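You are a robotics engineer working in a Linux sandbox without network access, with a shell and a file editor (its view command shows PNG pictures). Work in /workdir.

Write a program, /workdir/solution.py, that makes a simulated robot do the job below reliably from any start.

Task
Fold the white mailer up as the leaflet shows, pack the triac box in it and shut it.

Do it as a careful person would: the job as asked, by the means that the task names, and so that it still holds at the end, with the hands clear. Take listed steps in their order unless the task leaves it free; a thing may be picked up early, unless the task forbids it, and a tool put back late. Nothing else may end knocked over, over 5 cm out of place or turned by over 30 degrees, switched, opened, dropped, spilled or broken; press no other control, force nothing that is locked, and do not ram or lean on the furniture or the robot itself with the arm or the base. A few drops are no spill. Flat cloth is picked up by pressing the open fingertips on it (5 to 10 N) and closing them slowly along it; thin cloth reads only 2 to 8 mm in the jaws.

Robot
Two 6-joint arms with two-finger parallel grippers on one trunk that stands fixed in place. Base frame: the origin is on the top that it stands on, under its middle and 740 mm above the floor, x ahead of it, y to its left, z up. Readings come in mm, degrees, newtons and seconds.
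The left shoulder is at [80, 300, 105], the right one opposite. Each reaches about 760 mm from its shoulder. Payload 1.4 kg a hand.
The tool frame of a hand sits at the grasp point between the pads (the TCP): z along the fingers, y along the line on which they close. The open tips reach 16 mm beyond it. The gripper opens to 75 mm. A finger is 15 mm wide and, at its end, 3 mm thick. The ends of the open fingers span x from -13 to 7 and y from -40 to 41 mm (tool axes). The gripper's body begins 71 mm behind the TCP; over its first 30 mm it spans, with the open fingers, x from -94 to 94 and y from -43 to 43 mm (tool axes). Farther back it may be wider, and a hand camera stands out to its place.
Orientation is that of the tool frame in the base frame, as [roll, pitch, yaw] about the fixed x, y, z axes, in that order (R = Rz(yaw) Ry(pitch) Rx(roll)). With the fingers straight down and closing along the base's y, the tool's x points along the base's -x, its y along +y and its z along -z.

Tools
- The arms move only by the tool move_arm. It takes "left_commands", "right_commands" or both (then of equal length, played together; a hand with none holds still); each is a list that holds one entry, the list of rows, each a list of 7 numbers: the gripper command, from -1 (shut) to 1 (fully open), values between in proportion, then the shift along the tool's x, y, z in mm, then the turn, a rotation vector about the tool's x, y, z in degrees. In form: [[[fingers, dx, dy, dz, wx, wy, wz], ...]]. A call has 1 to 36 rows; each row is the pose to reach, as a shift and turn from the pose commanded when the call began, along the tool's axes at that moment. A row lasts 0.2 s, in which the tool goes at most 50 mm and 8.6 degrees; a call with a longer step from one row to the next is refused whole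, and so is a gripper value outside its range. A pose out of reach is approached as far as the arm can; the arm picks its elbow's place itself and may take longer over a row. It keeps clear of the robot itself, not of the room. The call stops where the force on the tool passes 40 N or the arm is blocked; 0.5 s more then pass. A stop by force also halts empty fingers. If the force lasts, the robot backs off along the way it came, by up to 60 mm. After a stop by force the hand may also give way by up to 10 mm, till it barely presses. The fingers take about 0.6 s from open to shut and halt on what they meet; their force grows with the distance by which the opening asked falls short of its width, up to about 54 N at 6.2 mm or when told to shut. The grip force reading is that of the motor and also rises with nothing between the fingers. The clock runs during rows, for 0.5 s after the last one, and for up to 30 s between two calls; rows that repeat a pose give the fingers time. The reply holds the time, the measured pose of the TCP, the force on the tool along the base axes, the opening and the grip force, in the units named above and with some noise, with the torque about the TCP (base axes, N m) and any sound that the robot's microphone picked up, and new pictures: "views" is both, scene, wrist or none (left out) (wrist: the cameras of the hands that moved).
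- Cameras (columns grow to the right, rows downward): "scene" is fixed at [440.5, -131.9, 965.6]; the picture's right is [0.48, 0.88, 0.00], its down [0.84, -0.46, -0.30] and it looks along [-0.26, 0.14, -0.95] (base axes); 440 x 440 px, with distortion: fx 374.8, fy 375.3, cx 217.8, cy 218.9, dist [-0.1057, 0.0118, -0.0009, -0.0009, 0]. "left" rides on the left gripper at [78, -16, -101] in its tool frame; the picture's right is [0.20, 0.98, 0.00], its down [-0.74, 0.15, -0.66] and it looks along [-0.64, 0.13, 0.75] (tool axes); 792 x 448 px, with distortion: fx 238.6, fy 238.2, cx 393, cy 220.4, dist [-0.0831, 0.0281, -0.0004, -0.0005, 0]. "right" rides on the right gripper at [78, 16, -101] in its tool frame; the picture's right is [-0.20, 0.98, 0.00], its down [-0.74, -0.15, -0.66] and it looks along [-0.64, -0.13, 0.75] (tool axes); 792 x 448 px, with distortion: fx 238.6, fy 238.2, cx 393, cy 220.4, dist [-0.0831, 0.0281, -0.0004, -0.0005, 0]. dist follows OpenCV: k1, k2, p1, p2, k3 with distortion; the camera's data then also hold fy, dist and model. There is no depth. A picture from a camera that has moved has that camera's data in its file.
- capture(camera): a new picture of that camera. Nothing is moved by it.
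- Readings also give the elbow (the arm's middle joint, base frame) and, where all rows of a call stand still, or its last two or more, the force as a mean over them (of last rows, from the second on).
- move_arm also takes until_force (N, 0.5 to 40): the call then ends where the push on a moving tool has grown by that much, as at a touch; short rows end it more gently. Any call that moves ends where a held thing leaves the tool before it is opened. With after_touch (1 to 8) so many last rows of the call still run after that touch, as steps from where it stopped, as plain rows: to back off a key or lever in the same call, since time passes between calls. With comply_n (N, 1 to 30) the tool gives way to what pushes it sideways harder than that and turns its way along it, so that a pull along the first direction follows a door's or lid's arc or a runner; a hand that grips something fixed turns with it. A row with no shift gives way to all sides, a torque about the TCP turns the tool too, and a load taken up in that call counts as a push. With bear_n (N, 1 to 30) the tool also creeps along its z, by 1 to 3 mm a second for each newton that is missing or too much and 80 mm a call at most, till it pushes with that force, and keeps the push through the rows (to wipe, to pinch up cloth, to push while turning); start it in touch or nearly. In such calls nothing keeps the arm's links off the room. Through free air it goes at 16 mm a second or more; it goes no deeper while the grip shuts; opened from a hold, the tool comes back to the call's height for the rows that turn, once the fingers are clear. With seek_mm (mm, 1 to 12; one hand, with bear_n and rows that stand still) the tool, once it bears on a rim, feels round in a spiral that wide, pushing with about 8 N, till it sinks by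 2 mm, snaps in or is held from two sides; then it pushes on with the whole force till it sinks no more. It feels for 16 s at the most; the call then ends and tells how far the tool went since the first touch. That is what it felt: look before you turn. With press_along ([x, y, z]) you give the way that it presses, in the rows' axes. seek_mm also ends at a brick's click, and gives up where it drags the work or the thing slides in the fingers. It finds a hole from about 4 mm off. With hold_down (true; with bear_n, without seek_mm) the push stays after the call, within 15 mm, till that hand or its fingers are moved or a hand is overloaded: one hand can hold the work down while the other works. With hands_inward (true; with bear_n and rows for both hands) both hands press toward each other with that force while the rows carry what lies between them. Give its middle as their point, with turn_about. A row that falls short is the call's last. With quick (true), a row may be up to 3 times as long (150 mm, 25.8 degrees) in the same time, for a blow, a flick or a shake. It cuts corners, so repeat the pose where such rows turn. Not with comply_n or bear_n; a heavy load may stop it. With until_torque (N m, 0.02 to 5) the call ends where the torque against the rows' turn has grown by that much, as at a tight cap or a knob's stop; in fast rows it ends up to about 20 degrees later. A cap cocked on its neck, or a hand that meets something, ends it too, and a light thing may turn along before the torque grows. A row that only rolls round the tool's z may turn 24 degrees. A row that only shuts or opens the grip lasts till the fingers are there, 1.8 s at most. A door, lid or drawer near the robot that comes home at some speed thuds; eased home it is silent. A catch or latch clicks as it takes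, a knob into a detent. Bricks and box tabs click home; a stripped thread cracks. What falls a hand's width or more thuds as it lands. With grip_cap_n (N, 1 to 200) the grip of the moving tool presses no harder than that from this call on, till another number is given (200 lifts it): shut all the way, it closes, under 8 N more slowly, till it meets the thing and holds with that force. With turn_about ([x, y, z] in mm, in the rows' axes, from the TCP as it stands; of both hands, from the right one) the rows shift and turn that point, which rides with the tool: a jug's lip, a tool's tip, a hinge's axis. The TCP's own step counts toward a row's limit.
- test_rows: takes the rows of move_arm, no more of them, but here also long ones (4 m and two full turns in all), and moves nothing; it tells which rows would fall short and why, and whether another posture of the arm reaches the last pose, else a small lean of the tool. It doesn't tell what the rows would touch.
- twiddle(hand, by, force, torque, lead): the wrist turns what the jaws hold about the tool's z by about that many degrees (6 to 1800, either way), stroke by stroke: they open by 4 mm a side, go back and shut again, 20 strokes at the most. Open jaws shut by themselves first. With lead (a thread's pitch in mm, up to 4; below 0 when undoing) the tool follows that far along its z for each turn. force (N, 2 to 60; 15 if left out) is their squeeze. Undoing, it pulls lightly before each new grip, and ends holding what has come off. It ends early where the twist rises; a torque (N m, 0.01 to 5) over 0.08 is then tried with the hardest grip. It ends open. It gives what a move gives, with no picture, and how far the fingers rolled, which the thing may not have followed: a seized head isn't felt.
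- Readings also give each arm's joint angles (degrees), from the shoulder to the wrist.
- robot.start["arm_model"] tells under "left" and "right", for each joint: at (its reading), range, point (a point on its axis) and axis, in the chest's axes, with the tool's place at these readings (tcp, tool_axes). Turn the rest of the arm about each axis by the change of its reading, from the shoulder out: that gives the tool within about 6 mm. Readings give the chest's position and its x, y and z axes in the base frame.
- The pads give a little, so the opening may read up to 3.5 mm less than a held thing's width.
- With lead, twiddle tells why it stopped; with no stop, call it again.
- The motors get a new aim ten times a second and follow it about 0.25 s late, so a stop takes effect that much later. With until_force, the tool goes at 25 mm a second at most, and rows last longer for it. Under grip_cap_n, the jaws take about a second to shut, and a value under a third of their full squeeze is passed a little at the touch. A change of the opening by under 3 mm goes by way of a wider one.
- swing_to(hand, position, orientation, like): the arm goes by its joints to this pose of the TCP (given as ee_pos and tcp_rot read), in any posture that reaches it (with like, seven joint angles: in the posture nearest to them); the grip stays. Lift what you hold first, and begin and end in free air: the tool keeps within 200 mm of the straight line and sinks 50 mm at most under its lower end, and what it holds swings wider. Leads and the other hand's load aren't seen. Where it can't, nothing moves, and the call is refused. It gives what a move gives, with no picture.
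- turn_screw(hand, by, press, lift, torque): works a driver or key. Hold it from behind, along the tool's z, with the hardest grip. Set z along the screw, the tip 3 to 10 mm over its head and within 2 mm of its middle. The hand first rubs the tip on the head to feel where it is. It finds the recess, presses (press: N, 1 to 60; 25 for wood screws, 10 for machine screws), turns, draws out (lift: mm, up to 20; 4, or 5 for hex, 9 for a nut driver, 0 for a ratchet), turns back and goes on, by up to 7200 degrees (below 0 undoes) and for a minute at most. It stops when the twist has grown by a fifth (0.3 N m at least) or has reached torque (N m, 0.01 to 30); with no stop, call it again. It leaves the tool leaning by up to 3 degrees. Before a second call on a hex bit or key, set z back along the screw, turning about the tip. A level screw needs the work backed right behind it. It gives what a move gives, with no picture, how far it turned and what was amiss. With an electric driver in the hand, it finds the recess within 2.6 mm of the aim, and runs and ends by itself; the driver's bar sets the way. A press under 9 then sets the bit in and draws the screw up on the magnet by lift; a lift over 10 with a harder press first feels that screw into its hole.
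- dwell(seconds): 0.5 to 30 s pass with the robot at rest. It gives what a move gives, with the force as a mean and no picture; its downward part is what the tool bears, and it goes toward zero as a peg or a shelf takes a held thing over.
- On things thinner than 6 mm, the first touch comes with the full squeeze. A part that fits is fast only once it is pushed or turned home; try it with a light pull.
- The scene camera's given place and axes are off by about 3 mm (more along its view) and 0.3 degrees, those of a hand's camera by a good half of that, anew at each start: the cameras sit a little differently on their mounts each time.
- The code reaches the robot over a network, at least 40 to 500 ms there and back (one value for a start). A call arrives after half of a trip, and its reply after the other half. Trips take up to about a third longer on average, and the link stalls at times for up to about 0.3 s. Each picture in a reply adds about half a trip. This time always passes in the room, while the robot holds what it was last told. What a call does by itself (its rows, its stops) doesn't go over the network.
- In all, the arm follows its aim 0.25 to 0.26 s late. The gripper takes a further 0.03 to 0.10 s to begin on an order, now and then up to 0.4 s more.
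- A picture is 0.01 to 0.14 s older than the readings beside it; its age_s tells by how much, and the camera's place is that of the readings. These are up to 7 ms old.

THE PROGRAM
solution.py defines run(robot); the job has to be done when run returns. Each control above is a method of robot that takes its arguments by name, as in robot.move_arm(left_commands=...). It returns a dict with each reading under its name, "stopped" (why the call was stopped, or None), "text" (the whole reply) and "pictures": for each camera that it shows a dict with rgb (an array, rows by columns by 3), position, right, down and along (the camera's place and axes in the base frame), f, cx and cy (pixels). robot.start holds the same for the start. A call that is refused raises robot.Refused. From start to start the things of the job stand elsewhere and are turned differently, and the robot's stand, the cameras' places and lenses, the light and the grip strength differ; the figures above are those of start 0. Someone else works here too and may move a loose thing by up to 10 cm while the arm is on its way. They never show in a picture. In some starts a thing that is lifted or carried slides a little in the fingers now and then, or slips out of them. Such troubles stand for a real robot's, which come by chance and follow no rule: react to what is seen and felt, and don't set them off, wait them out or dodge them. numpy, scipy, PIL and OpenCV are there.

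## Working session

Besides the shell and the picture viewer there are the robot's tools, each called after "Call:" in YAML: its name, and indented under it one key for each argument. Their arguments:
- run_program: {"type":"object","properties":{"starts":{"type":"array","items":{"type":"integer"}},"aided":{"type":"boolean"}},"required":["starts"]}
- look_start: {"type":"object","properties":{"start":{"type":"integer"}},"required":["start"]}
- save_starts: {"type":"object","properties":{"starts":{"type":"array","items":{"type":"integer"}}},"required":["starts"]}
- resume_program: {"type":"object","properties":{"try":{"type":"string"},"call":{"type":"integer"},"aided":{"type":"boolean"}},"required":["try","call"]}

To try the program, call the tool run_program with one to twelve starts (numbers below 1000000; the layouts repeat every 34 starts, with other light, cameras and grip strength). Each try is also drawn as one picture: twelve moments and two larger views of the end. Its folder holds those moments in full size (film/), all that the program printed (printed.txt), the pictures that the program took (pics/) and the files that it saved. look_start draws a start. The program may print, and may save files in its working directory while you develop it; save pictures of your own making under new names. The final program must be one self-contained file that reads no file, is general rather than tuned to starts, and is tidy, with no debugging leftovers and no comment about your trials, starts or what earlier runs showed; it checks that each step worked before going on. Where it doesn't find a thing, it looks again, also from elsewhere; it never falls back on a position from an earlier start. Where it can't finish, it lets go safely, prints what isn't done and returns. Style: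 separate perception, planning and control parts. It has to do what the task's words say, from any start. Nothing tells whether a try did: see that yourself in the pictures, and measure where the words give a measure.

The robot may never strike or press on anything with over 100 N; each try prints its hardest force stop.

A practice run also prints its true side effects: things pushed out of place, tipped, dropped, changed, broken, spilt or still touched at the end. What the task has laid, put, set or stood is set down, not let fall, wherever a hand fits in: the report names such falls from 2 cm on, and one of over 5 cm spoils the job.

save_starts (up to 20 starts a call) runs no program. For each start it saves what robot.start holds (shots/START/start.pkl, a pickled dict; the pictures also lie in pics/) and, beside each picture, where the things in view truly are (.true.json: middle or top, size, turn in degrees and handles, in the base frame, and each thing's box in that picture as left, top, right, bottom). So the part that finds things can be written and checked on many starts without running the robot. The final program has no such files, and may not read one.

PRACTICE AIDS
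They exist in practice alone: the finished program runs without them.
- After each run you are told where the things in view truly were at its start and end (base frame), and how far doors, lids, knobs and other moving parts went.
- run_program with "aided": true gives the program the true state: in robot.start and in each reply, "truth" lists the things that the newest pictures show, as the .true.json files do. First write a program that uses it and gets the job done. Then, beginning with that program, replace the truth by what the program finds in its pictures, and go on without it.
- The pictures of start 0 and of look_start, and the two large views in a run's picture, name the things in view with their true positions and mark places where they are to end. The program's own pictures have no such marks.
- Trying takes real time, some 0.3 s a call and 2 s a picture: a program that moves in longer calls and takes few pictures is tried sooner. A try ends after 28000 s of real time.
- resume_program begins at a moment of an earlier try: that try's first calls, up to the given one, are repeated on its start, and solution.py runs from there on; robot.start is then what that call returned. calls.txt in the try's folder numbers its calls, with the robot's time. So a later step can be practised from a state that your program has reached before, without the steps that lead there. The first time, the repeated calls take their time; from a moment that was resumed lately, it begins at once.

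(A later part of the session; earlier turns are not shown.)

```bash
cd /workdir && cat src/p1_geometry.py
```

```text
"""Fold the white mailer up, pack the triac box in it and shut it.

The parts are geometry, perception, planning, control and the job itself.
Lengths are in mm, angles in degrees and forces in N.
"""
import re
from collections import namedtuple

import cv2
import numpy as np
from scipy.ndimage import gaussian_filter1d
from scipy.spatial.transform import Rotation

# ======================================================================================
# Geometry: poses, the robot's shape and the mailer's pattern
# ======================================================================================

LEFT, RIGHT = -1, 1
SIDES = (LEFT, RIGHT)
HAND = {LEFT: "left", RIGHT: "right"}
X, Y, Z = np.eye(3)


def unit(vector):
    return np.asarray(vector, float) / np.linalg.norm(vector)


def cos_sin(angle):
    return np.cos(np.radians(angle)), np.sin(np.radians(angle))


def wrapped(angle):
    return (angle + 180) % 360 - 180


def turned(vector):
    """The rotation matrix of a rotation vector."""
    return cv2.Rodrigues(np.radians(np.asarray(vector, float)))[0]


def pose(rotation, place):
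    result = np.eye(4)
    result[:3, :3], result[:3, 3] = rotation, place
    return result


def invert(frame):
    return pose(frame[:3, :3].T, -frame[:3, :3].T @ frame[:3, 3])


def apply(frame, points):
    return np.asarray(points, float) @ frame[:3, :3].T + frame[:3, 3]


def about(axis, point, angle):
    rotation = turned(np.asarray(axis) * angle)
    return pose(rotation, point - rotation @ point)


def on_table(x, y, yaw):
    return pose(turned(Z * yaw), (x, y, 0))


def turn_between(start, end):
    return Rotation.from_matrix(start[:3, :3].T @ end[:3, :3]).as_rotvec(degrees=True)


def blend(start, end, share):
    rotation = start[:3, :3] @ turned(share * turn_between(start, end))
    return pose(rotation, start[:3, 3] + share * (end[:3, 3] - start[:3, 3]))


def block(xs, ys, zs):
    return np.array([(x, y, z) for x in xs for y in ys for z in zs], float)


def cylinder(start, end, radius):
    along = unit(np.subtract(end, start))
    across = radius * unit(np.cross(along, (0.3, 0.5, 0.8)))
    ring = np.array([turned(along * angle) @ across for angle in range(0, 360, 45)])
    return np.r_[ring + start, ring + end]


def inside(polygon, points):
    (x0, y0), (x1, y1) = polygon.T, np.roll(polygon, -1, 0).T
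    x, y = points[:, :1], points[:, 1:2]
    crosses = ((y0 > y) != (y1 > y)) & (x < x0 + (x1 - x0) * (y - y0) / (y1 - y0 + 1e-9))
    return crosses.sum(1) % 2 == 1


# ---- The arms -------------------------------------------------------------------------

JOINT_POINTS = np.array([(60, 0, 64), (80, 0, 105), (80, 0, 369),
                         (325, 0, 429), (399, 0, 429), (434, 0, 429)], float)
JOINT_REST = np.array([0, 0, 90, 0, 90, 0.0])
JOINT_LOW = np.array([-148, -88, 2, -88, 2, -118.0])
JOINT_HIGH = np.array([173, 118, 175, 88, 178, 118.0])
SERVO_GIVE = np.degrees(1 / np.array([80, 80, 80, 10, 10, 10.0]))  # degrees per N m, shown by the readings
GEAR_GIVE = np.array([0.06, 0.06, 0.06, 1, 1, 1])                  # degrees per N m, not shown by them
HAND_WEIGHT = 11.0
HAND_CENTRE = np.array([-30, 0, -110.0])
TIP = np.array([0, 0, 16.0])
FULLY_OPEN = 75.0
FINGER_SECTIONS = ((16, -7, 2.3), (-5, -25, 6), (-25, -42, 11.5), (-36, -58, 17), (-45, -93, 22), (-54, -93, 25))
POST = (((0, 0, 0), (0, 0, 35), 52), ((0, 0, 35), (0, 0, 75), 38), ((0, 0, 75), (-170, 0, 700), 22))

Posture = namedtuple("Posture", "tool points axes")


def posture(side, joints):
    """The tool's pose, and a point and the axis of each joint."""
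    shift = -300 * side * Y
    frame, points, axes = np.eye(4), [], []
    for point, axis, angle in zip(JOINT_POINTS + shift, (side * Z, Y, Y, Y, -side * Z, side * X),
                                  joints - JOINT_REST):
        points.append(apply(frame, point))
        axes.append(frame[:3, :3] @ axis)
        frame = frame @ about(axis, point, angle)
    return Posture(frame @ pose(turned(90 * Y), shift + (565.3, 0, 385)), np.array(points), np.array(axes))


def joints_for(side, tool):
    """The joint angles that give the tool this pose, with the elbow up."""
    wrist = apply(tool, (-44, 0, -166.3)) - (60, -300 * side, 105)
    yaw = np.degrees(np.arctan2(wrist[1], wrist[0]))
    local = turned(-yaw * Z) @ tool[:3, :3]
    swing = np.degrees(np.arcsin(np.clip(local[1, 2], -1, 1)))
    pitch = (np.degrees(np.arctan2(-local[2, 2], local[0, 2])) + 90) % 360 - 90
    jaws = (turned(pitch * Y) @ turned(swing * Z)).T @ local[:, 1]
    out = np.hypot(*wrist[:2]) - 20 - 74 * cos_sin(pitch)[0]
    up = wrist[2] + 74 * cos_sin(pitch)[1]
    upper, fore = 264, np.hypot(245, 60)
    bend = np.arccos(np.clip((out ** 2 + up ** 2 - upper ** 2 - fore ** 2) / (2 * upper * fore), -1, 1))
    shoulder = np.degrees(np.arctan2(out, up) - np.arctan2(fore * np.sin(bend), upper + fore * np.cos(bend)))
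    elbow = np.degrees(bend + np.arctan2(60, 245))
    return np.array([side * yaw, shoulder, elbow, pitch + 90 - shoulder - elbow, 90 - side * swing,
                     side * np.degrees(np.arctan2(jaws[2], jaws[1]))])


def joint_torques(arm, point, force):
    """What a force at a point of the tool makes of torque at the joints, in N m."""
    return np.cross(arm.axes, apply(arm.tool, point) - arm.points) @ force / 1000


def sag(side, joints):
    """How far the gears give under the weight of the hand."""
    return GEAR_GIVE * joint_torques(posture(side, joints), HAND_CENTRE, -HAND_WEIGHT * Z)


def hand_parts(side, width):
    """Convex parts of the fingers and the gripper's body, then of the camera, in the tool's axes."""
    fingers = [np.concatenate([block((back, 6.5), (sign * width / 2, sign * (width / 2 + thick)), (z,))
                               for z, back, thick in pair])
               for sign in SIDES for pair in zip(FINGER_SECTIONS, FINGER_SECTIONS[1:])]
    body = [block((-94, 10), (-43, 43), (-51, -80)), cylinder((-44, 0, -80), (-44, 0, -195), 35)]
    camera = [cylinder((74, 16 * side, -97), (98, 21 * side, -125), 22),
              cylinder((-15, 0, -125), (90, 16 * side, -122), 8)]
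    return fingers + body, camera


def arm_links(arm):
    """The links as (start, end, radius), from the table to the wrist."""
    points = [arm.points[0] * (1, 1, 0), *arm.points[1:5]]
    return list(zip(points, points[1:], (48, 42, 40, 36)))


# ---- The mailer -----------------------------------------------------------------------
# Its frame lies under the middle of its floor, with x along the length and y toward the lid.

CARD = 3.0
HALF_LENGTH, HALF_WIDTH, WALL_HEIGHT = 88.1, 51.5, 51.0
EAR_HINGE, WING_HINGE, LID_HINGE, FLAP_HINGE = 85.0, 76.7, 99.6, 199.0
SLOT = 81.75
TRIAC_SIZE = (100.0, 52.0, 28.0)

Panel = namedtuple("Panel", "parent hinge axis outline")


def panel(parent, hinge, axis, outline):
    return Panel(parent, np.array([*hinge, CARD / 2]), np.asarray(axis, float), np.array(outline, float))


def both_halves(points):
    return points + [(-x, y) for x, y in reversed(points)]


EAR = np.array([(85, 54.5), (129.5, 54.5), (132.5, 57.5), (132.5, 81.5), (108, 96.6), (85, 97.2)])
MIDDLE_PANELS = {
    "floor": panel(None, (0, 0), X, both_halves([(HALF_LENGTH, -HALF_WIDTH), (HALF_LENGTH, HALF_WIDTH)])),
    "front": panel("floor", (0, -HALF_WIDTH), -X,
                   both_halves([(3.4, -89.5), (8.9, -93.5), (11, -100), (85, -100), (85, -HALF_WIDTH)])),
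    "back": panel("floor", (0, HALF_WIDTH), X, both_halves([(85, HALF_WIDTH), (85, LID_HINGE)])),
    "lid": panel("back", (0, LID_HINGE), X, both_halves([(WING_HINGE, LID_HINGE), (WING_HINGE, FLAP_HINGE)])),
    "flap": panel("lid", (0, FLAP_HINGE), X,
                  both_halves([(72.5, FLAP_HINGE), (72.5, 223), (70, 232), (64, 239), (55, 241.5)])),
}
SIDE_PANELS = {
    "front ear": panel("front", (EAR_HINGE, 0), -Y, EAR * (1, -1)),
    "back ear": panel("back", (EAR_HINGE, 0), -Y, EAR),
    "outer wall": panel("floor", (HALF_LENGTH, 0), -Y,
                        [(HALF_LENGTH, -52.8), (136.2, -52.8), (136.2, 52.8), (HALF_LENGTH, 52.8)]),
    "wall top": panel("outer wall", (136.2, 0), -Y, [(136.2, -48), (143.2, -48), (143.2, 48), (136.2, 48)]),
    "inner wall": panel("wall top", (143.2, 0), -Y, [(143.2, -48), (189.5, -45.5), (189.5, 45.5), (143.2, 48)]),
    "wing": panel("lid", (WING_HINGE, 0), -Y,
                  [(WING_HINGE, 102.5), (82, 103), (90, 106.7), (97.5, 112.6), (104.3, 120.5), (110.3, 130.3),
                   (116.3, 144), (116.3, 178.5), (WING_HINGE, 193.3)]),
}
RIGHT_HALF = {**MIDDLE_PANELS, **SIDE_PANELS}


def own(side, name):
    """The full name of a panel on this side."""
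    return f"{HAND[side]} {name}" if name in SIDE_PANELS else name


PANELS = {own(side, name): Panel(own(side, p.parent), p.hinge * (side, 1, 1), p.axis * (1, side, 1),
                                 p.outline * (side, 1))
          for side in SIDES for name, p in RIGHT_HALF.items()}
NAMES = list(PANELS)
HINGES = NAMES[1:]


def panel_poses(angles, panels=PANELS):
    """The pose of each panel in the mailer's frame, for the given angles of its hinges."""
    poses = {}
    for name, p in panels.items():
        poses[name] = poses[p.parent] @ about(p.axis, p.hinge, angles.get(name, 0)) if p.parent else np.eye(4)
    return poses


def rides_on(name, hinge):
    return name is not None and (name == hinge or rides_on(PANELS[name].parent, hinge))


def rim_samples(spacing=4):
    """Points round all panels: (panel's number, point, direction, outward normal, whether the card is cut)."""
    samples = []
    for number, p in enumerate(PANELS.values()):
        for start, end in zip(p.outline, np.roll(p.outline, -1, 0)):
            count = max(1, round(np.linalg.norm(end - start) / spacing))
            points = start + np.outer((np.arange(count) + 0.5) / count, end - start)
            along = unit(end - start)
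            outward = np.array([along[1], -along[0]])
            if inside(p.outline, points + 0.2 * outward).all():
                outward = -outward
            joined = np.any([inside(other.outline, points + 0.3 * outward) for other in PANELS.values()], 0)
            samples += [(number, (*point, 0), (*along, 0), (*outward, 0), not hinge)
                        for point, hinge in zip(points, joined)]
    return [np.array(column) for column in zip(*samples)]


RIM = rim_samples()
RIDES = np.array([[rides_on(name, hinge) for hinge in HINGES] for name in NAMES])
```

```bash
cd /workdir && cat src/p2_perception.py
```

```text
# ======================================================================================
# Perception: outlines in the pictures, and a Kalman filter over the mailer and the arms
# ======================================================================================

SCENE = 0
CAMERA = {**HAND, SCENE: "scene"}

Edges = namedtuple("Edges", "panel points pixels normals rim free weight scale")
Fit = namedtuple("Fit", "matched share on_table")
Match = namedtuple("Match", "score x y yaw")


def sample(image, pixels):
    """The image's values at an array of (column, row) places."""
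    values = cv2.remap(image, pixels.reshape(len(pixels), -1, 2).astype(np.float32), None, cv2.INTER_LINEAR,
                       borderMode=cv2.BORDER_REPLICATE)
    return values.reshape(pixels.shape[:-1] + image.shape[2:])


def first_hit(poses, eye, points, skip=None):
    """The share of the way from the eye to each point at which card is first met."""
    nearest = np.full(len(points), np.inf)
    for number, (name, p) in enumerate(PANELS.items()):
        local = invert(poses[name])
        start = apply(local, eye)
        ray = apply(local, points) - start
        share = (CARD * (start[2] > CARD / 2) - start[2]) / (ray[:, 2] + 1e-9)
        spot = start[:2] + share[:, None] * ray[:, :2]
        hit = (share > 0) & (share < nearest) & ((spot > p.outline.min(0)) & (spot < p.outline.max(0))).all(1)
        if skip is not None:
            hit &= skip != number
        if hit.any():
            hit[hit] = inside(p.outline, spot[hit])
            nearest[hit] = share[hit]
    return nearest


class View:
    """One picture with its lens, its colours told apart and what the robot hides of it."""

    def __init__(self, camera, picture):
        self.camera, self.picture = camera, picture
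        axes = Rotation.from_matrix(np.c_[picture["right"], picture["down"], picture["along"]]).as_matrix()
        self.told_pose = pose(axes, picture["position"])
        self.joints = self.mount = None
        colours = cv2.GaussianBlur(np.log(picture["rgb"].astype(np.float32) + 12), (0, 0), 0.7)
        self.shade, self.tint = colours[..., 0], colours[..., 2] - colours[..., 0]
        self.blue = self.layers = None
        self.hidden = np.zeros(self.tint.shape, np.uint8)

    def bluest_tint(self):
        tints = self.tint[::4, ::4]
        return np.median(tints[tints > np.percentile(tints, 97) - 0.1])

    def mark_table(self, table_tint):
        self.blue = np.clip((self.tint - table_tint + 0.43) / 0.3, 0, 1).astype(np.float32)
        self.layers = np.dstack([self.shade, self.tint, self.blue])

    def project(self, eye, points):
        local = (points - eye[:3, 3]) @ eye[:3, :3]
        x, y = np.moveaxis(np.clip(local[..., :2] / np.maximum(local[..., 2:], 1e-3), -2.3, 2.3), -1, 0)
        lens = self.picture
        k1, k2, p1, p2, k3 = lens.get("dist", np.zeros(5))
        r2 = x * x + y * y
        radial = 1 + r2 * (k1 + r2 * (k2 + r2 * k3))
        column = lens["f"] * (x * radial + 2 * p1 * x * y + p2 * (r2 + 2 * x * x)) + lens["cx"]
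        row = lens.get("fy", lens["f"]) * (y * radial + 2 * p2 * x * y + p1 * (r2 + 2 * y * y)) + lens["cy"]
        return np.stack([column, row], -1)

    def hide(self, eye, parts):
        """Leave out of the picture what these convex parts cover."""
        covered = np.zeros_like(self.hidden)
        for corners in parts:
            first, second = np.triu_indices(len(corners), 1)
            points = np.linspace(corners[first], corners[second], 5).reshape(-1, 3)
            points = points[(points - eye[:3, 3]) @ eye[:3, 2] > 15]
            if len(points) > 2:
                cv2.fillConvexPoly(covered, cv2.convexHull(self.project(eye, points).astype(np.int32)), 1)
        self.hidden |= cv2.dilate(covered, np.ones((7, 7), np.uint8))

    def shows(self, eye, points, pixels):
        height, width = self.hidden.shape
        seen = ((pixels > 4) & (pixels < (width - 5, height - 5))).all(-1) & ((points - eye[:3, 3]) @ eye[:3, 2] > 25)
        seen[seen] = self.hidden[pixels[seen][:, 1].astype(int), pixels[seen][:, 0].astype(int)] == 0
        return seen

    def outline(self, eye, angles, wanted):
        """The edges of the wanted panels that should show, with the eye given in the mailer's frame."""
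        poses = panel_poses(angles)
        number, spot, along, outward, cut = (column[wanted[RIM[0]]] for column in RIM)
        frames = np.array(list(poses.values()))[number]
        spot, along, outward = (np.einsum("nij,nj->ni", frames[:, :3, :3], v) for v in (spot, along, outward))
        centre, face = eye[:3, 3], frames[:, :3, 2]
        facing = np.sign(((centre - frames[:, :3, 3]) * face).sum(1) - CARD / 2)[:, None]
        points = frames[:, :3, 3] + spot + face * CARD * (facing > 0)
        pixels = self.project(eye, points)
        tangents = self.project(eye, points + along) - pixels
        scale = np.linalg.norm(tangents, axis=1) + 1e-9
        normals = tangents[:, ::-1] * (1, -1) / scale[:, None]
        spread = ((self.project(eye, points + outward) - pixels) * normals).sum(1)
        normals *= np.sign(spread)[:, None]
        rim = ((self.project(eye, points - CARD * facing * face) - pixels) * normals).sum(1)
        i = np.flatnonzero(self.shows(eye, points, pixels) & (np.abs(spread) > 0.08 * scale))
        distance = np.linalg.norm(points[i] - centre, axis=1)
        seen = first_hit(poses, centre, points[i] - 1.5 * outward[i], number[i]) > 1 - 1 / distance
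        aside = np.cross(along[i], points[i] - centre)
        aside *= (np.sign((aside * outward[i]).sum(1)) / np.linalg.norm(aside, axis=1))[:, None]
        free = np.isinf(first_hit(poses, centre, points[i] + aside * (2 + distance[:, None] / 100), number[i]))
        keep = seen & (free | (cut[i] & (rim[i] > 0.8)))
        i = i[keep]
        return Edges(number[i], points[i], pixels[i], normals[i], np.maximum(rim[i], 0) * cut[i], free[keep],
                     np.minimum(scale[i], 1), self.picture["f"] / distance[keep])

    def across(self, edges, offsets):
        """Shade, tint and blue at these offsets along each edge's normal."""
        pixels = edges.pixels[:, None] + offsets[..., None] * edges.normals[:, None]
        return np.moveaxis(sample(self.layers, pixels), -1, 0)

    def edge_likeness(self, edges, offsets):
        """How much the picture looks like each edge at these offsets from it, from 0 to about 1.5."""
        def saturated(slope):
            return np.maximum(slope, 0) / (1 + np.abs(slope))

        offsets = offsets + np.zeros((len(edges.rim), 1))
        rim = edges.rim[:, None]
        into_rim = (self.across(edges, offsets - 1) - self.across(edges, offsets + 1))[0]
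        shade, tint, blue = self.across(edges, offsets + rim + 1) - self.across(edges, offsets + rim - 1)
        silhouette = saturated(blue / 0.35) + 0.6 * saturated(np.hypot(shade, 2.5 * tint) / 0.12)
        return silhouette * edges.free[:, None] + 0.8 * saturated(into_rim / 0.2) * (rim > 0.8)

    def ground(self, eye, xs, ys):
        """The table's plane from above: 1 where something hides the table, -1 where it shows, 0 if unseen."""
        points = np.stack([*np.meshgrid(xs, ys), np.zeros((len(ys), len(xs)))], -1)
        pixels = self.project(eye, points)
        return (self.shows(eye, points, pixels) * (1 - 2 * sample(self.blue, pixels))).astype(np.float32)


def match_shape(view, eye, solids, guess, reach, yaws, cell, band):
    """Where on the table near the guess a thing made of these convex solids best explains the picture."""
    centre = eye[:3, 3] - (*guess, 0)

    def shadow(solid, yaw):
        points = solid @ turned(yaw * Z).T
        stretch = centre[2] / np.maximum(centre[2] - points[:, 2:], centre[2] / 3)
        return (centre + (points - centre) * stretch)[:, :2]

    shapes = [[shadow(solid, yaw) for solid in solids] for yaw in yaws]
    half = int((max(np.abs(np.concatenate(shape)).max() for shape in shapes) + band) / cell) + 2
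    steps = int(reach / cell)
    grid = cell * np.arange(-half - steps, half + steps + 1)
    ground = view.ground(eye, guess[0] + grid, guess[1] + grid)
    disc = cv2.getStructuringElement(cv2.MORPH_ELLIPSE, (2 * round(band / cell) + 1,) * 2)
    best = Match(-1, *guess, 0)
    for yaw, shape in zip(yaws, shapes):
        body = np.zeros((2 * half + 1,) * 2, np.float32)
        for corners in shape:
            cv2.fillConvexPoly(body, cv2.convexHull((16 * (corners / cell + half)).astype(np.int32)), 1, shift=4)
        inner, outer = body - 0.8 * cv2.erode(body, disc), cv2.dilate(body, disc) - body
        covered, clear = (cv2.matchTemplate(ground, area / abs(area.sum()), cv2.TM_CCORR) for area in (inner, -outer))
        _, score, _, spot = cv2.minMaxLoc((covered + clear) / 4 + np.minimum(covered, clear) / 2)
        best = max(best, Match(score, *(guess + cell * (np.array(spot) - steps)), yaw))
    return best


def match_triac(view, eye, guess, reach):
    """The triac box lying on the table near the guess."""
    length, width, height = TRIAC_SIZE
    solids = [block((-length / 2, length / 2), (-width / 2, width / 2), (0, height))]
    found = match_shape(view, eye, solids, guess, reach, np.arange(0, 180, 10), 4, 12)
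    found = match_shape(view, eye, solids, found[1:3], 30, np.arange(0, 180, 6), 3, 9)
    return match_shape(view, eye, solids, found[1:3], 8, found.yaw + np.arange(-8, 9, 2), 1, 6)


def table_edge(view, eye):
    """How far ahead the table ends, and over how many mm of its length that was seen."""
    cell, band = 2, 8
    xs = np.arange(200, 520, cell)
    ground = view.ground(eye, xs, np.arange(-300, 340, cell))
    sums = np.cumsum(ground, 1) / band
    before, beyond = sums[:, band:-band] - sums[:, :-2 * band], sums[:, 2 * band:] - sums[:, band:-band]
    table_farther = np.cumsum((ground < -0.5)[:, ::-1], 1)[:, ::-1][:, 2 * band:] > band
    votes = (np.clip(np.minimum(-before, beyond), 0, 1) * ~table_farther).sum(0)
    return xs[band + votes.argmax()] + cell / 2, cell * votes.max()


def likeliest_step(likeness, weights, effect, away, rng):
    """The step that best lays the edges on their likeness profiles, found by the cross-entropy method.

    Steps are in standard deviations: effect gives each edge's shift in pixels for them, and away
    tells how far the estimate already is from the expected one.
    """
    _, strengths, directions = np.linalg.svd(effect * np.sqrt(weights)[:, None], full_matrices=False)
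    directions = directions[:max(1, min(12, (strengths > 4).sum()))]
    effect, away = effect @ directions.T, directions @ away
    blurred = np.array([gaussian_filter1d(likeness, 2.0 ** k, mode="constant") * 1.4 ** k for k in range(5)])
    rows, middle = np.arange(len(likeness)), likeness.shape[1] // 2
    mean, cov = np.zeros(len(away)), np.eye(len(away)) * 1.7
    for _ in range(12):
        steps = rng.multivariate_normal(mean, cov, 600)
        blur = np.clip(np.log2(np.sqrt(((effect @ cov) * effect).sum(1)) / 2 + 1e-9), 0, 4).round().astype(int)
        columns = np.clip(steps @ effect.T + middle + 0.5, 0, 2 * middle).astype(int)
        scores = 0.6 * blurred[blur, rows, columns] @ weights - 0.5 * ((steps + away) ** 2).sum(1)
        best = steps[np.argsort(scores)[-60:]]
        mean, cov = best.mean(0), 0.75 * np.atleast_2d(np.cov(best.T)) + 0.25 * cov
    return mean @ directions


class Tracker:
    """Kalman filter over the mailer's place and folds, and over what the arms and cameras tell wrongly."""

    PLACE, LIFT, FOLDS = np.arange(3), np.arange(3, 6), np.arange(6, 22)
    OFFSET = {LEFT: np.arange(22, 28), RIGHT: np.arange(28, 34)}
    PLAY = {LEFT: np.arange(34, 40), RIGHT: np.arange(40, 46)}
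    MOUNT = {LEFT: np.arange(46, 52), RIGHT: np.arange(52, 58), SCENE: np.arange(58, 64)}
    PLAY_SPREAD = np.array([0.25, 0.3, 0.3, 0.6, 0.6, 0.6])
    UNSURE = 10

    def __init__(self):
        self.mean, self.cov = np.zeros(64), np.zeros((64, 64))
        self.rng = np.random.default_rng(1)
        self.table_tint, self.last_joints = {}, {}
        self.reset(self.PLACE, (200, 0, 0), (300, 300, 90))
        self.reset(self.LIFT, 0, 0.05)
        self.reset(self.FOLDS, 0, 0.1)
        self.reset(self.MOUNT[SCENE], 0, (3, 3, 6, 0.3, 0.3, 0.3))
        for side in SIDES:
            self.reset(self.OFFSET[side], 0, (2, 2, 2, 3, 3, 3.5))
            self.reset(self.PLAY[side], 0, self.PLAY_SPREAD)
            self.reset(self.MOUNT[side], 0, (1.3, 1.3, 1.8, 0.2, 0.2, 0.2))

    # ---- What is known

    def mailer(self, state=None):
        x, y, yaw, z, roll, pitch = (self.mean if state is None else state)[:6]
        return on_table(x, y, yaw) @ pose(turned((roll, pitch, 0)), z * Z)

    def place(self):
        return self.mean[self.PLACE].copy()

    def angles(self, state=None):
        return dict(zip(HINGES, (self.mean if state is None else state)[self.FOLDS]))

    def spreads(self):
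        return dict(zip(HINGES, np.sqrt(np.diag(self.cov))[self.FOLDS]))

    def solids(self, frame):
        """The corners of all panels, for a mailer that lies at this frame."""
        return [apply(frame @ folded, np.c_[p.outline, np.full(len(p.outline), CARD / 2)])
                for p, folded in zip(PANELS.values(), panel_poses(self.angles()).values())]

    def joint_error(self, side, state=None):
        state = self.mean if state is None else state
        return state[self.OFFSET[side]] + state[self.PLAY[side]]

    def eye(self, view, state=None):
        error = (self.mean if state is None else state)[self.MOUNT[view.camera]]
        frame = view.told_pose
        if view.camera != SCENE:
            frame = posture(view.camera, view.joints + self.joint_error(view.camera, state)).tool @ view.mount
        return frame @ pose(turned(error[3:]), error[:3])

    # ---- What the robot does to it

    def reset(self, indices, mean, spread):
        self.mean[indices] = mean
        self.cov[indices] = self.cov[:, indices] = 0
        self.cov[indices, indices] = np.square(spread)

    def expect_fold(self, name, angle, spread):
        self.reset(self.FOLDS[[HINGES.index(name)]], angle, spread)

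    def expect_place(self, place, shift, turn):
        """The mailer was brought here, or left here, give or take so much."""
        self.mean[self.PLACE] = place
        self.cov[self.PLACE, self.PLACE] += np.square((shift, shift, turn))

    def loosen(self, shift, turn, fold):
        """The mailer was handled: its place and its folds may have changed by about so much."""
        self.expect_place(self.place(), shift, turn)
        variance = self.cov[self.FOLDS, self.FOLDS]
        self.cov[self.FOLDS, self.FOLDS] = np.maximum(variance, np.minimum(variance + fold ** 2, 36))
        self.reset(self.LIFT, 0, (0.5, 0.5, 0.5))

    def follow_arm(self, side, joints):
        """The play in the joints is known only near the posture in which it was seen."""
        kept = np.exp(-np.linalg.norm(joints - self.last_joints.get(side, joints)) / 120)
        play = self.PLAY[side]
        self.mean[play] *= kept
        self.cov[play] *= kept
        self.cov[:, play] *= kept
        self.cov[play, play] += (1 - kept ** 2) * self.PLAY_SPREAD ** 2
        self.last_joints[side] = joints

    # ---- What the pictures tell

    def view(self, camera, picture, told_tool, joints, widths):
        """Prepare a picture; told_tool is the pose read for the hand that carries the camera."""
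        view = View(camera, picture)
        self.table_tint[camera] = self.table_tint.get(camera) or view.bluest_tint()
        view.mark_table(self.table_tint[camera])
        parts = [cylinder(*piece) for piece in POST]
        if camera != SCENE:
            view.joints, view.mount = joints[camera], invert(told_tool) @ view.told_pose
        for side in SIDES:
            arm = posture(side, joints[side] + self.joint_error(side))
            gripper, lens = hand_parts(side, widths[side])
            parts += [apply(arm.tool, part) for part in gripper + lens * (side != camera)]
            parts += [cylinder(*link) for link in arm_links(arm)]
        view.hide(self.eye(view), parts)
        return view

    def outline(self, view, state, wanted):
        return view.outline(invert(self.mailer(state)) @ self.eye(view, state), self.angles(state), wanted)

    def pixel_jacobian(self, view, state, panels, points):
        """How the pixels of points on these panels move with each element of the state."""
        mailer, eye, poses = self.mailer(state), self.eye(view, state), panel_poses(self.angles(state))
        spin, pivot, slide = np.zeros((3, len(state), 3))
        slide[[0, 1, 3]], spin[[2, 4, 5]], pivot[:6] = (X, Y, Z), (Z, *mailer[:3, :2].T), mailer[:3, 3]
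        for index, name in zip(self.FOLDS, HINGES):
            frame = mailer @ poses[name]
            spin[index], pivot[index] = frame[:3, :3] @ PANELS[name].axis, apply(frame, PANELS[name].hinge)
        mount = self.MOUNT[view.camera]
        slide[mount[:3]], spin[mount[3:]], pivot[mount] = -eye[:3, :3].T, -eye[:3, :3].T, eye[:3, 3]
        if view.camera != SCENE:
            arm = posture(view.camera, view.joints + self.joint_error(view.camera, state))
            for joints in (self.OFFSET[view.camera], self.PLAY[view.camera]):
                spin[joints], pivot[joints] = -arm.axes, arm.points
        points = apply(mailer, points)[:, None]
        motion = np.cross(np.radians(spin), points - pivot) + slide
        motion[:, self.FOLDS] *= RIDES[panels][..., None]
        lens = (view.project(eye, points + 0.01 * np.eye(3)) - view.project(eye, points)) / 0.01
        return np.einsum("nsi,nip->nps", motion, lens)

    def edge_jacobian(self, view, state, edges):
        return np.einsum("np,nps->ns", edges.normals, self.pixel_jacobian(view, state, edges.panel, edges.points))

    def sure_panels(self):
        return ~RIDES[:, np.array(list(self.spreads().values())) > self.UNSURE].any(1)

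    def align(self, view):
        """Lay the outline of the panels whose folds are about known on the picture; changes nothing."""
        root = np.linalg.cholesky(self.cov + 1e-9 * np.eye(len(self.cov)))
        away, wanted = np.zeros(len(root)), self.sure_panels()
        for reach in (60, 30, 4, 3, 2):
            state = self.mean + root @ away
            edges = self.outline(view, state, wanted)
            if len(edges.rim) < 12:
                return self.mean, self.cov, Fit(0, 0, 0)
            effect = self.edge_jacobian(view, state, edges) @ root
            if reach > 10:
                likeness = view.edge_likeness(edges, np.arange(-reach, reach + 1.0))
                narrow = 1 if reach > 30 else 0.5
                away += narrow * likeliest_step(likeness, edges.weight, narrow * effect, away / narrow, self.rng)
                continue
            offsets = np.arange(-reach, reach + 0.1, 0.25)
            likeness = view.edge_likeness(edges, offsets)
            peak = (likeness * np.exp(-0.1 * (offsets / reach) ** 2)).argmax(1)
            strength = likeness.max(1) * (peak > 0) * (peak < len(offsets) - 1)
            target = offsets[peak] + effect @ away
            noise = np.hypot(0.8, 0.5 * edges.scale)
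            for _ in range(4):
                misfit = (target - effect @ away) / noise
                weight = edges.weight * np.clip(strength - 0.2, 0, 1) / (1 + (misfit / reach) ** 2) ** 2 / 5 / noise ** 2
                information = effect.T @ (effect * weight[:, None]) + np.eye(len(root))
                away = np.linalg.solve(information, effect.T @ (weight * target))
        matched = edges.weight @ ((strength > 0.3) & (np.abs(misfit) < 1.5))
        on_blue = edges.weight @ (view.across(edges, -3 * noise[:, None])[2, :, 0] > 0.7)
        fit = Fit(matched, matched / edges.weight.sum(), on_blue / edges.weight.sum())
        return self.mean + root @ away, root @ np.linalg.solve(information, root.T), fit

    def sweep(self, view, state, name):
        """The angle at which a fold best shows in the picture, and the evidence for it."""
        index = self.FOLDS[HINGES.index(name)]
        expected, spread = self.mean[index], self.spreads()[name]
        wanted, state, near = RIDES[:, HINGES.index(name)], state.copy(), np.arange(-5, 5.0)
        angles, scores = [], []
        for angle in np.arange(max(expected - 4 * spread, -25), min(expected + 4 * spread, 150), 10):
            state[index] = angle
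            edges = self.outline(view, state, wanted)
            score = np.zeros(len(near))
            if len(edges.rim):
                offsets = np.outer(self.edge_jacobian(view, state, edges)[:, index], near)
                likeness = np.max([view.edge_likeness(edges, offsets + shift) for shift in (-1.5, 0, 1.5)], 0)
                score = edges.weight @ (np.minimum(likeness, 0.8) - 0.3 - view.across(edges, offsets - 5)[2])
            angles += list(angle + near)
            scores += list(score)
        scores = gaussian_filter1d(scores, 1)
        best = np.argmax(scores - 0.25 * ((angles - expected) / spread) ** 2)
        return angles[best], scores[best]

    def relocate(self, view):
        """Look for the mailer's shape all over the table; tells whether it was found."""
        solids = [solid for solid in self.solids(np.eye(4)) if solid[:, 2].max() < WALL_HEIGHT + 10]
        eye, (x, y, yaw) = self.eye(view), self.place()
        lost = self.cov[0, 0] > 100 ** 2
        yaws = yaw + (np.arange(0, 360, 6) if lost else np.arange(-48, 49, 6))
        found = match_shape(view, eye, solids, (x, y), 400 if lost else 160, yaws, 6, 18)
        found = match_shape(view, eye, solids, found[1:3], 18, found.yaw + np.arange(-6, 7, 1.5), 3, 12)
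        if found.score < 0.25:
            return False
        corners = block((-100, 100), (-60, 60), (0,))
        for _ in range(2):
            jacobian = self.pixel_jacobian(view, self.mean, np.zeros(4, int), corners).reshape(8, -1)
            expected, seen = (view.project(eye, apply(frame, corners)) for frame in (self.mailer(), on_table(*found[1:])))
            inverse = np.linalg.inv(jacobian @ self.cov @ jacobian.T + 5 ** 2 * np.eye(8))
            surprise = (seen - expected).ravel()
            if surprise @ inverse @ surprise < 25 and not lost:
                break
            self.reset(self.PLACE, found[1:], (60, 60, 20))
            lost = False
        gain = self.cov @ jacobian.T @ inverse
        self.mean, self.cov = self.mean + gain @ surprise, self.cov - gain @ jacobian @ self.cov
        return True

    def update(self, view, search=False):
        """Take a picture in; with search the mailer may be anywhere. Tells whether the mailer was seen."""
        before = self.mean.copy(), self.cov.copy()
        if not search or self.relocate(view):
            mean, cov, fit = self.align(view)
            found = False
            for name in HINGES:
                if self.spreads()[name] > self.UNSURE and fit.matched > 10:
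                    angle, evidence = self.sweep(view, mean, name)
                    if evidence > 3:
                        mean[self.FOLDS[HINGES.index(name)]], found = angle, True
                        self.expect_fold(name, angle, 4)
            if found:
                mean, cov, fit = self.align(view)
            self.fit = fit
            if fit.matched > 20 and fit.share > 0.4 and fit.on_table < 0.1:
                self.mean, self.cov = mean, cov
                return True
        self.mean, self.cov = before
        return False
```

```bash
cd /workdir && cat src/p3_planning.py src/p4_control.py
```

```text
# ======================================================================================
# Planning: where the hands go. Keys lie in the mailer's frame and are written for the
# right hand; the left hand takes their mirror image.
# ======================================================================================

Key = namedtuple("Key", "turn place force width tip", defaults=((0, 0, 0), None, TIP))
Target = namedtuple("Target", "tool force width tip", defaults=((0, 0, 0), None, TIP))

DOWN = np.diag([1.0, -1, -1])
WALL_GRIP = np.array([40, -52.5, 26])
HAND_POINTS = {side: np.concatenate(sum(hand_parts(side, FULLY_OPEN), [])) for side in SIDES}


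def along(out, forward=0):
    """Fingers down and closing along y, camera outward; the body leans out and to the front by so much."""
    return turned(forward * X) @ turned(out * Y) @ DOWN


def across(out, forward=0):
    """Fingers down and closing along x, camera to the front; the body leans out and to the front by so much."""
    return turned(out * Y) @ turned(forward * X) @ turned(-90 * Z) @ DOWN


def moved(key, shift, **changes):
    return key._replace(place=np.add(key.place, shift), **changes)


def target_of(key, frame, side=RIGHT):
    mirror, swap = np.diag([side, 1, 1]), np.diag([1, side, 1])
    turn, tip = mirror @ key.turn @ swap, swap @ key.tip
    tool = frame @ pose(turn, mirror @ key.place - turn @ tip)
    return Target(tool, frame[:3, :3] @ mirror @ key.force, key.width, tip)


def panel_point(name, angles, point):
    """Where a point of the flat pattern's right half is, and which way the inside of its panel faces."""
    frame = panel_poses(angles, RIGHT_HALF)[name]
    return apply(frame, point), frame[:3, 2]


# ---- Free space -----------------------------------------------------------------------

def rest_target(side):
    return target_of(Key(turned(180 * Z) @ along(10), (340, -290 * side, 130), width=FULLY_OPEN), np.eye(4))


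def room_for(side, joints):
    """The least room of a posture: in mm to the post, the arm's own base and the room, a joint's degree counting 4."""
    arm = posture(side, joints)
    hand = apply(arm.tool, HAND_POINTS[side])
    room = [4 * np.min([joints - JOINT_LOW, JOINT_HIGH - joints]), 4 * (joints[2] - 20), hand[:, 0].min() + 90,
            415 - abs(arm.points[2, 1])]
    forearm = np.linspace(arm.points[2], arm.points[4], 8)
    for points, girth, obstacles in ((hand, 0, [*POST, *arm_links(arm)[:2]]), (forearm, 40, POST)):
        for start, end, radius in obstacles:
            span = np.subtract(end, start)
            share = np.clip((points - start) @ span / (span @ span), 0, 1)
            room.append(np.linalg.norm(points - start - np.outer(share, span), axis=1).min() - radius - girth)
    return min(room)


def room_along(side, targets):
    return min(room_for(side, joints_for(side, target.tool)) for target in targets)


def glide_is_free(side, start, end, floor):
    """Whether the way by the joints between two postures has room and stays above the floor."""
    way = np.linspace(start, end, 9)[1:-1]
    return all(room_for(side, joints) > 15
               and apply(posture(side, joints).tool, HAND_POINTS[side])[:, 2].min() > floor for joints in way)


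def view_targets(side, spot, count, distance=190):
    """Poses that point the hand at a spot from above, as unlike each other as they can be."""
    frame = pose(turned(-90 * Z), spot)
    options = []
    for lean in (15, 35, 50):
        for heading in range(-135, 46, 30):
            for roll in (-90, -45, 0, 45, 90):
                turn = turned(heading * Z) @ along(lean) @ turned(roll * Z)
                target = target_of(Key(turn, -distance * turn[:, 2], width=FULLY_OPEN), frame, side)
                joints = joints_for(side, target.tool)
                room = room_for(side, joints)
                outward = -side * apply(target.tool, HAND_POINTS[side])[:, 1]
                if room > 40 and outward.min() > -200 and outward.max() < 400:
                    options.append((min(room, 80) - lean - abs(roll) / 3, joints, target))
    chosen = sorted(options, key=lambda option: -option[0])[:1]
    while 0 < len(chosen) < count:
        chosen.append(max(options, key=lambda option: option[0] / 3 + min(
            min(np.linalg.norm(option[1] - other[1]), 90) for other in chosen)))
    return [target for _, _, target in chosen]


# ---- Sliding the flat blank by a fingertip in one of its slots ------------------------

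class Drag:
    """One way of dragging the blank from its place toward a goal."""
    PLAY = 11  # the fingertip turns so far in the slot before the blank follows

    def __init__(self, side, slot, facing, finger, start, goal):
        self.side, self.start, self.goal = side, start, goal
        self.slot, self.outward = slot * SLOT * X, slot * X
        self.turn = turned(7 * finger * facing * Y) @ turned(90 * facing * Z) @ DOWN
        self.tip = np.array([-0.5, finger * (FULLY_OPEN / 2 + 1.2), TIP[2]])
        self.share = 0
        for share in np.linspace(0, 1, 11):
            if room_along(side, [self.target(share, 1, twist=self.twist(share)), self.target(share, 30)]) < 24:
                break
            self.share = share

    def place(self, share):
        change = np.subtract(self.goal, self.start)
        return self.start + np.r_[change[:2] * min(1, 2 * share), wrapped(change[2]) * share]

    def twist(self, share):
        return np.sign(wrapped(self.goal[2] - self.start[2])) * min(self.PLAY, 100 * share)

    def target(self, share, height, shift=0, force=(0, 0, 0), twist=0):
        key = Key(turned(twist * Z) @ self.turn, self.slot + shift * self.outward + height * Z, force, FULLY_OPEN, self.tip)
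        return target_of(key, on_table(*self.place(share)))

    def hover(self):
        return self.target(0, 32)

    def enter(self):
        return [self.target(0, 8, -2), self.target(0, 3, -2, -3 * Z),
                *(self.target(0, 2, shift, 2.5 * self.outward - 3 * Z) for shift in (0, 2, 4))]

    def way(self):
        targets = []
        for share in np.linspace(0, self.share, 25)[1:]:
            step = self.target(share, 1).tool[:3, 3] - self.target(share - 0.01, 1).tool[:3, 3]
            pull = 2 * step / (np.linalg.norm(step) + 0.1) - 2.5 * Z
            targets.append(self.target(share, 1, twist=self.twist(share))._replace(force=pull))
        return targets + [self.target(self.share, 1, force=-2 * Z)]


def best_drag(start, goal):
    drags = [Drag(side, slot, facing, finger, start, goal)
             for side in SIDES for slot in SIDES for facing in SIDES for finger in SIDES]
    return max(drags, key=lambda drag: 1000 * drag.share + min(80, room_along(
        drag.side, [drag.target(share, 1) for share in (0, drag.share / 2, drag.share)])))


# ---- The triac box --------------------------------------------------------------------

def triac_target(place, lean, lift, width=None):
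    """The hand round the triac box at a place (x, y, yaw), lifted by so much."""
    return target_of(Key(along(lean), (0, 0, 9 + lift), width=width), on_table(*place))


def triac_way(side, places, lean):
    """Low over the table from place to place, in arcs round the arm's base."""
    base = np.array([60, -300 * side])
    polar = []
    for x, y, yaw in places:
        bearing = np.degrees(np.arctan2(y - base[1], x - base[0]))
        polar.append((np.linalg.norm((x, y) - base), bearing, wrapped(yaw - bearing - 180)))
    way = np.concatenate([np.linspace(start, end, 6) for start, end in zip(polar, polar[1:])])
    return [triac_target((*(base + radius * np.array(cos_sin(bearing))), roll + bearing + 180), lean, 9)
            for radius, bearing, roll in way]


def triac_grasp(side, place, routes):
    """The grasp (place, lean) and the route with the most room for carrying the triac box."""
    def merit(choice):
        grasp, lean, route = choice
        way = [triac_target(grasp, lean, 60), *triac_way(side, [grasp, *route], lean)]
        outmost = np.abs(apply(way[0].tool, HAND_POINTS[side])[:, 1]).max()
        return min(room_along(side, way), 45) - lean / 3 - max(0, outmost - 420) / 8

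    return max((((place[0], place[1], place[2] + flip), lean, route)
                for flip in (0, 180) for lean in (0, 15, 30) for route in routes), key=merit)


# ---- The long walls; these keys lie in a frame whose x points at the wall -------------

LongWall = namedtuple("LongWall", "name side y radius arc press_lean press")
BACK_WALL = LongWall("back", RIGHT, 0, 39, ((48, 0, 62), (62, 3, 60), (80, 5.2, 57), (98, 6.1, 52),
                                           (116, 6.1, 45), (135, 6.1, 37)), 30, 14.5)
FRONT_WALL = LongWall("front", LEFT, 70, 40, ((0, 1.7, 55), (15, 3.5, 55), (32, 4.8, 55), (50, 5.7, 55), (68, 6.1, 55),
                                             (86, 6.1, 55), (104, 6.1, 55), (120, 6.1, 55), (135, 6.1, 55)), 55, 13)
OVER_THE_LID = [Key(across(50), (190, 0, 70)), Key(across(30, 25), (160, -30, 235)), Key(across(22, 30), (50, -30, 235)),
                Key(across(15, 30), (-45, -30, 225)), Key(across(3, 28), (-45, -25, 130))]


def wall_key(wall, angle, lean, force=0, inset=0):
    """The shut fingertips on the outside of a long wall that stands at this angle."""
    cos, sin = cos_sin(angle)
    outward, inward = np.array([cos, 0, sin]), np.array([-sin, 0, cos])
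    place = (HALF_WIDTH, wall.y, CARD / 2) + (wall.radius - inset) * outward - 3.5 * inward
    return Key(across(lean), place, force * (inward + 0.1 * outward), 0)


def wall_angle(tip):
    """The angle of the long wall that the fingertips lean on."""
    x, z = tip[0] - HALF_WIDTH, tip[2] - CARD / 2
    return np.degrees(np.arctan2(z, x) + 3.5 / np.hypot(x, z))


def lid_lever_key(angle, force):
    """Under the wing that overhangs the table, which levers lid and back wall up."""
    cos, sin = cos_sin(angle)
    return Key(across(57), (HALF_WIDTH + 118 * cos, 98, 118 * sin), force * np.array([-sin, 0, cos]), 0)


# ---- Ears, side walls, wings and flap -------------------------------------------------

def ear_key(name, angles, angle, force=0, radius=40, gap=3):
    """The shut fingertips on the outside of an ear."""
    at_back = name == "back ear"
    place, inward = panel_point(name, {**angles, name: angle}, (EAR_HINGE + radius, 74 if at_back else -74, -gap))
    turn = along(45) if not at_back else along(42, 28) if angle > 40 else along(50, 12 * (angle > 0))
    return Key(turn, place, force * inward, 0)


def inner_wall_point(outer, top, inner, gap):
    return panel_point("inner wall", {"outer wall": outer, "wall top": top, "inner wall": inner}, (174, -7, -gap))


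def side_lift_keys():
    """A fingertip behind the inner wall raises the side; the jaws open to straddle it."""
    keys = []
    for outer, top, width, forward in ((16, 8, 0, 0), (40, 8, 0, 5), (62, 8, 0, 12), (85, 8, 20, 20), (91, 30, 42, 28)):
        place, inward = inner_wall_point(outer, top, 8, 1.5)
        keys.append(Key(turned(15 * (outer < 70) * Z) @ across(54, forward), place, min(2.5, outer / 20) * inward,
                        width, (0, width / 2 + 1.2, TIP[2])))
    return keys


def roll_over_keys():
    """One finger stays on the outer wall while the other rolls the inner wall down into the box."""
    keys = []
    for top, inner, lean, force in ((52, 10, 50, 3), (74, 10, 40, 3), (96, 10, 30, 3),
                                    (96, 27, 16, 3), (96, 43, 3, 2), (96, 57, -8, 1)):
        place, inward = inner_wall_point(91, top, inner, 0)
        (cos, sin), reach = cos_sin(lean), 90.5 - place[0]
        width = reach / cos if lean > 0 else reach * cos - (50 - place[2]) * sin
        keys.append(Key(across(lean, 36), place, force * inward, width, (0, width / 2, TIP[2])))
    return keys


def wing_key(angles, angle, force=0, width=50, gap=0):
    """One finger behind the wing, the other in front of the lid."""
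    yaw = np.interp(angle, (30, 90), (22, 0))
    gap += 1.2 + 9 * np.tan(np.radians(max(0, yaw + 10 - angle)))
    pushed = np.interp(angle, (0, 10, 50, 100), (0, 1, 1, 0)) * (force > 0)
    angles = {"wing": angle, "lid": angles["lid"] + 3 * pushed, "back": angles["back"] + (91 - angles["back"]) * pushed}
    place, inward = panel_point("wing", angles, (WING_HINGE + 28 - 4 * (angle > 140), LID_HINGE + 38, -gap))
    return Key(turned(-yaw * Z) @ along(65), place, force * inward, width, (-7, width / 2 + 1.2, TIP[2]))


def flap_key(angles, angle, top, width=None, back_off=0):
    """The jaws on the tuck flap; the lid leans back as the flap is rolled over to its top angle."""
    lid = np.interp(angle, (30, top), (angles["lid"], -20))
    place, _ = panel_point("flap", {**angles, "flap": angle, "lid": lid}, (45, FLAP_HINGE + 25, CARD / 2))
    turn = along(48, angle + lid + angles["back"] - 90)
    return Key(turn, place - back_off * turn[:, 2], np.interp(angle, (62, 82), (0, 3)) * Y, width)


# ---- Shutting the lid -----------------------------------------------------------------

TUCK_WAY = ((10, 76), (18, 86), (26, 96), (34, 106), (41, 113), (47, 116),
            (52, 117), (57, 117), (63, 116), (68, 114), (73, 110))  # angles of lid and flap
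TUCK_WIDTH, TUCK_X, TUCK_LEVER, BACK_STOP = 35, -25, 26, 91.5
LID_AXIS = np.array([0, 50.3, 49.6])


def tuck_key(angles, flap_moment=0, lid_moment=0, gap=0, trim=(0, 0)):
    """The front finger on the flap, bending it under while it brings the lid down; moments in N mm."""
    place, inward = panel_point("flap", angles, (TUCK_X, FLAP_HINGE + TUCK_LEVER, -gap))
    _, shutting = panel_point("lid", angles, (0, 0, 0))
    depth, push = FLAP_HINGE - LID_HINGE, flap_moment / TUCK_LEVER
    rest = lid_moment - push * (depth * cos_sin(angles["flap"])[0] + TUCK_LEVER)
    radial = unit((place - LID_AXIS) * (0, 1, 1))
    force = push * inward + (rest / 85 * shutting if rest > 0 else rest / depth * np.cross(inward, X))
    force += trim[1] * np.cross(X, radial) - trim[0] * radial
    return Key(along(40, max(angles["lid"] - 33, -5)), place, force, TUCK_WIDTH, (5, TUCK_WIDTH / 2, TIP[2]))


def about_lid_axis(point):
    """Distance from the lid's hinge, and the angle forward of the vertical."""
    _, y, z = np.subtract(point, LID_AXIS)
    return np.array([np.hypot(y, z), np.degrees(np.arctan2(-y, z))])


def lid_key(lid, forward, width, force):
    """The rear finger on top of the lid."""
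    place, shutting = panel_point("lid", {"back": BACK_STOP, "lid": lid}, (TUCK_X, LID_HINGE + 78, 0))
    return Key(along(40, forward), place, force * shutting, width, (5, -width / 2, TIP[2]))


# ======================================================================================
# Control: soft arms that are told where to rest and how hard to push
# ======================================================================================

class Setback(Exception):
    """A step did not go as it should."""


class Arms:
    """Turns targets into the rows of move_arm, allowing for the joints' errors and their give."""

    def __init__(self, robot, tracker):
        self.robot, self.tracker, self.reply = robot, tracker, robot.start
        self.command = {side: self.told(side) for side in SIDES}
        self.opening = {side: min(self.width(side), FULLY_OPEN) for side in SIDES}
        self.adrift = set()

    def told(self, side):
        turn = Rotation.from_euler("xyz", self.reply[HAND[side] + "_tcp_rot"], degrees=True)
        return pose(turn.as_matrix(), self.reply[HAND[side] + "_ee_pos"])

    def width(self, side):
        return self.reply[HAND[side] + "_grip_width"]

    def heard(self, sound):
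        return any(line.startswith("heard") and sound in line for line in self.reply["text"].splitlines())

    def joints(self, side):
        """The joints as read, with what the gears give under the hand's weight and its push."""
        read = joints_for(side, self.told(side))
        return read + sag(side, read) - (joints_for(side, self.command[side]) - read) * GEAR_GIVE / SERVO_GIVE

    def tool(self, side):
        return posture(side, self.joints(side) + self.tracker.joint_error(side)).tool

    def motor_joints(self, side, target):
        """The joints to ask for, so that the hand rests at the target and pushes with its force."""
        joints = joints_for(side, target.tool)
        push = joint_torques(posture(side, joints), target.tip, target.force)
        return joints - self.tracker.joint_error(side) - sag(side, joints) + push * (SERVO_GIVE + GEAR_GIVE)

    def move(self, side, targets, **options):
        """Go through the targets in straight lines."""
        way, width = [], self.opening[side]
        for target in targets:
            width = width if target.width is None else target.width
            way.append((posture(side, self.motor_joints(side, target)).tool, width))
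        self.play(side, way, **options)

    def glide(self, side, target):
        """Go to a target through free air by the joints."""
        start, end = joints_for(side, self.command[side]), self.motor_joints(side, target)
        count = int(np.abs(end - start).max() / 6) + 2
        widths = np.linspace(self.opening[side], self.opening[side] if target.width is None else target.width, count)
        way = [(posture(side, joints).tool, width) for joints, width in zip(np.linspace(start, end, count), widths)]
        self.play(side, way[1:], step=45, turn=8.3, hold=2)
        if side in self.adrift:
            self.realign(side)

    def realign(self, side):
        """After a row fell short, make the robot's commanded pose the one that is kept here."""
        self.adrift.discard(side)
        tool = self.command[side]
        angles = Rotation.from_matrix(tool[:3, :3]).as_euler("xyz", degrees=True)
        try:
            self.reply = self.robot.swing_to(hand=HAND[side], position=tool[:3, 3].tolist(), orientation=angles.tolist(),
                                             like=list(self.reply[HAND[side] + "_joint angles"]))
        except self.robot.Refused:
            self.command[side] = self.told(side)

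    def grip(self, side, width, **options):
        self.play(side, [(self.command[side], width)], hold=3, **options)

    def relax(self, side):
        """Stop pushing."""
        self.play(side, [(self.told(side), self.opening[side])])

    def wait(self, seconds):
        self.reply = self.robot.dwell(seconds=seconds)

    def play(self, side, way, step=20, turn=7, hold=0, carrying=False, **options):
        """Send (pose, opening) pairs as rows of at most so many mm and degrees; hold repeats the last."""
        rows, (last, last_width) = [], (self.command[side], self.opening[side])
        for tool, width in way:
            length = max(np.linalg.norm(tool[:3, 3] - last[:3, 3]) / step, np.linalg.norm(turn_between(last, tool)) / turn)
            shares = np.linspace(0, 1, int(length) + 2)[1:]
            rows += [(blend(last, tool, share), last_width + share * (width - last_width)) for share in shares]
            last, last_width = tool, width
        rows += rows[-1:] * hold
        for first in range(0, len(rows), 36):
            stopped = self.send(side, rows[first:first + 36], options)
            if stopped and (carrying or "held thing" not in stopped):
                raise Setback(stopped)
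            if stopped:
                done = first + int(re.search(r"row (\d+)", stopped).group(1)) - 1
                return self.play(side, rows[done:], step, turn, carrying=True, **options)

    def send(self, side, rows, options):
        start = self.command[side]
        commands = [[float(np.clip(2 * width / FULLY_OPEN - 1, -1, 1)), *apply(invert(start), tool[:3, 3]).tolist(),
                     *turn_between(start, tool).tolist()] for tool, width in rows]
        self.reply = self.robot.move_arm(**{HAND[side] + "_commands": [commands]}, **options)
        self.command[side], self.opening[side] = rows[-1]
        stopped = self.reply["stopped"]
        if stopped:
            for halted in [side] if "held thing" in stopped else SIDES:
                self.command[halted] = self.told(halted)
                self.adrift.add(halted)
        if "out of reach" in self.reply["text"]:
            self.adrift.add(side)
        return stopped

    def view(self, camera):
        picture = self.robot.capture(camera=CAMERA[camera])["pictures"][CAMERA[camera]]
        joints = {side: self.joints(side) for side in SIDES}
        told = None
        if camera != SCENE:
            self.tracker.follow_arm(camera, joints[camera])
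            told = self.told(camera)
        return self.tracker.view(camera, picture, told, joints, {side: self.width(side) for side in SIDES})
```

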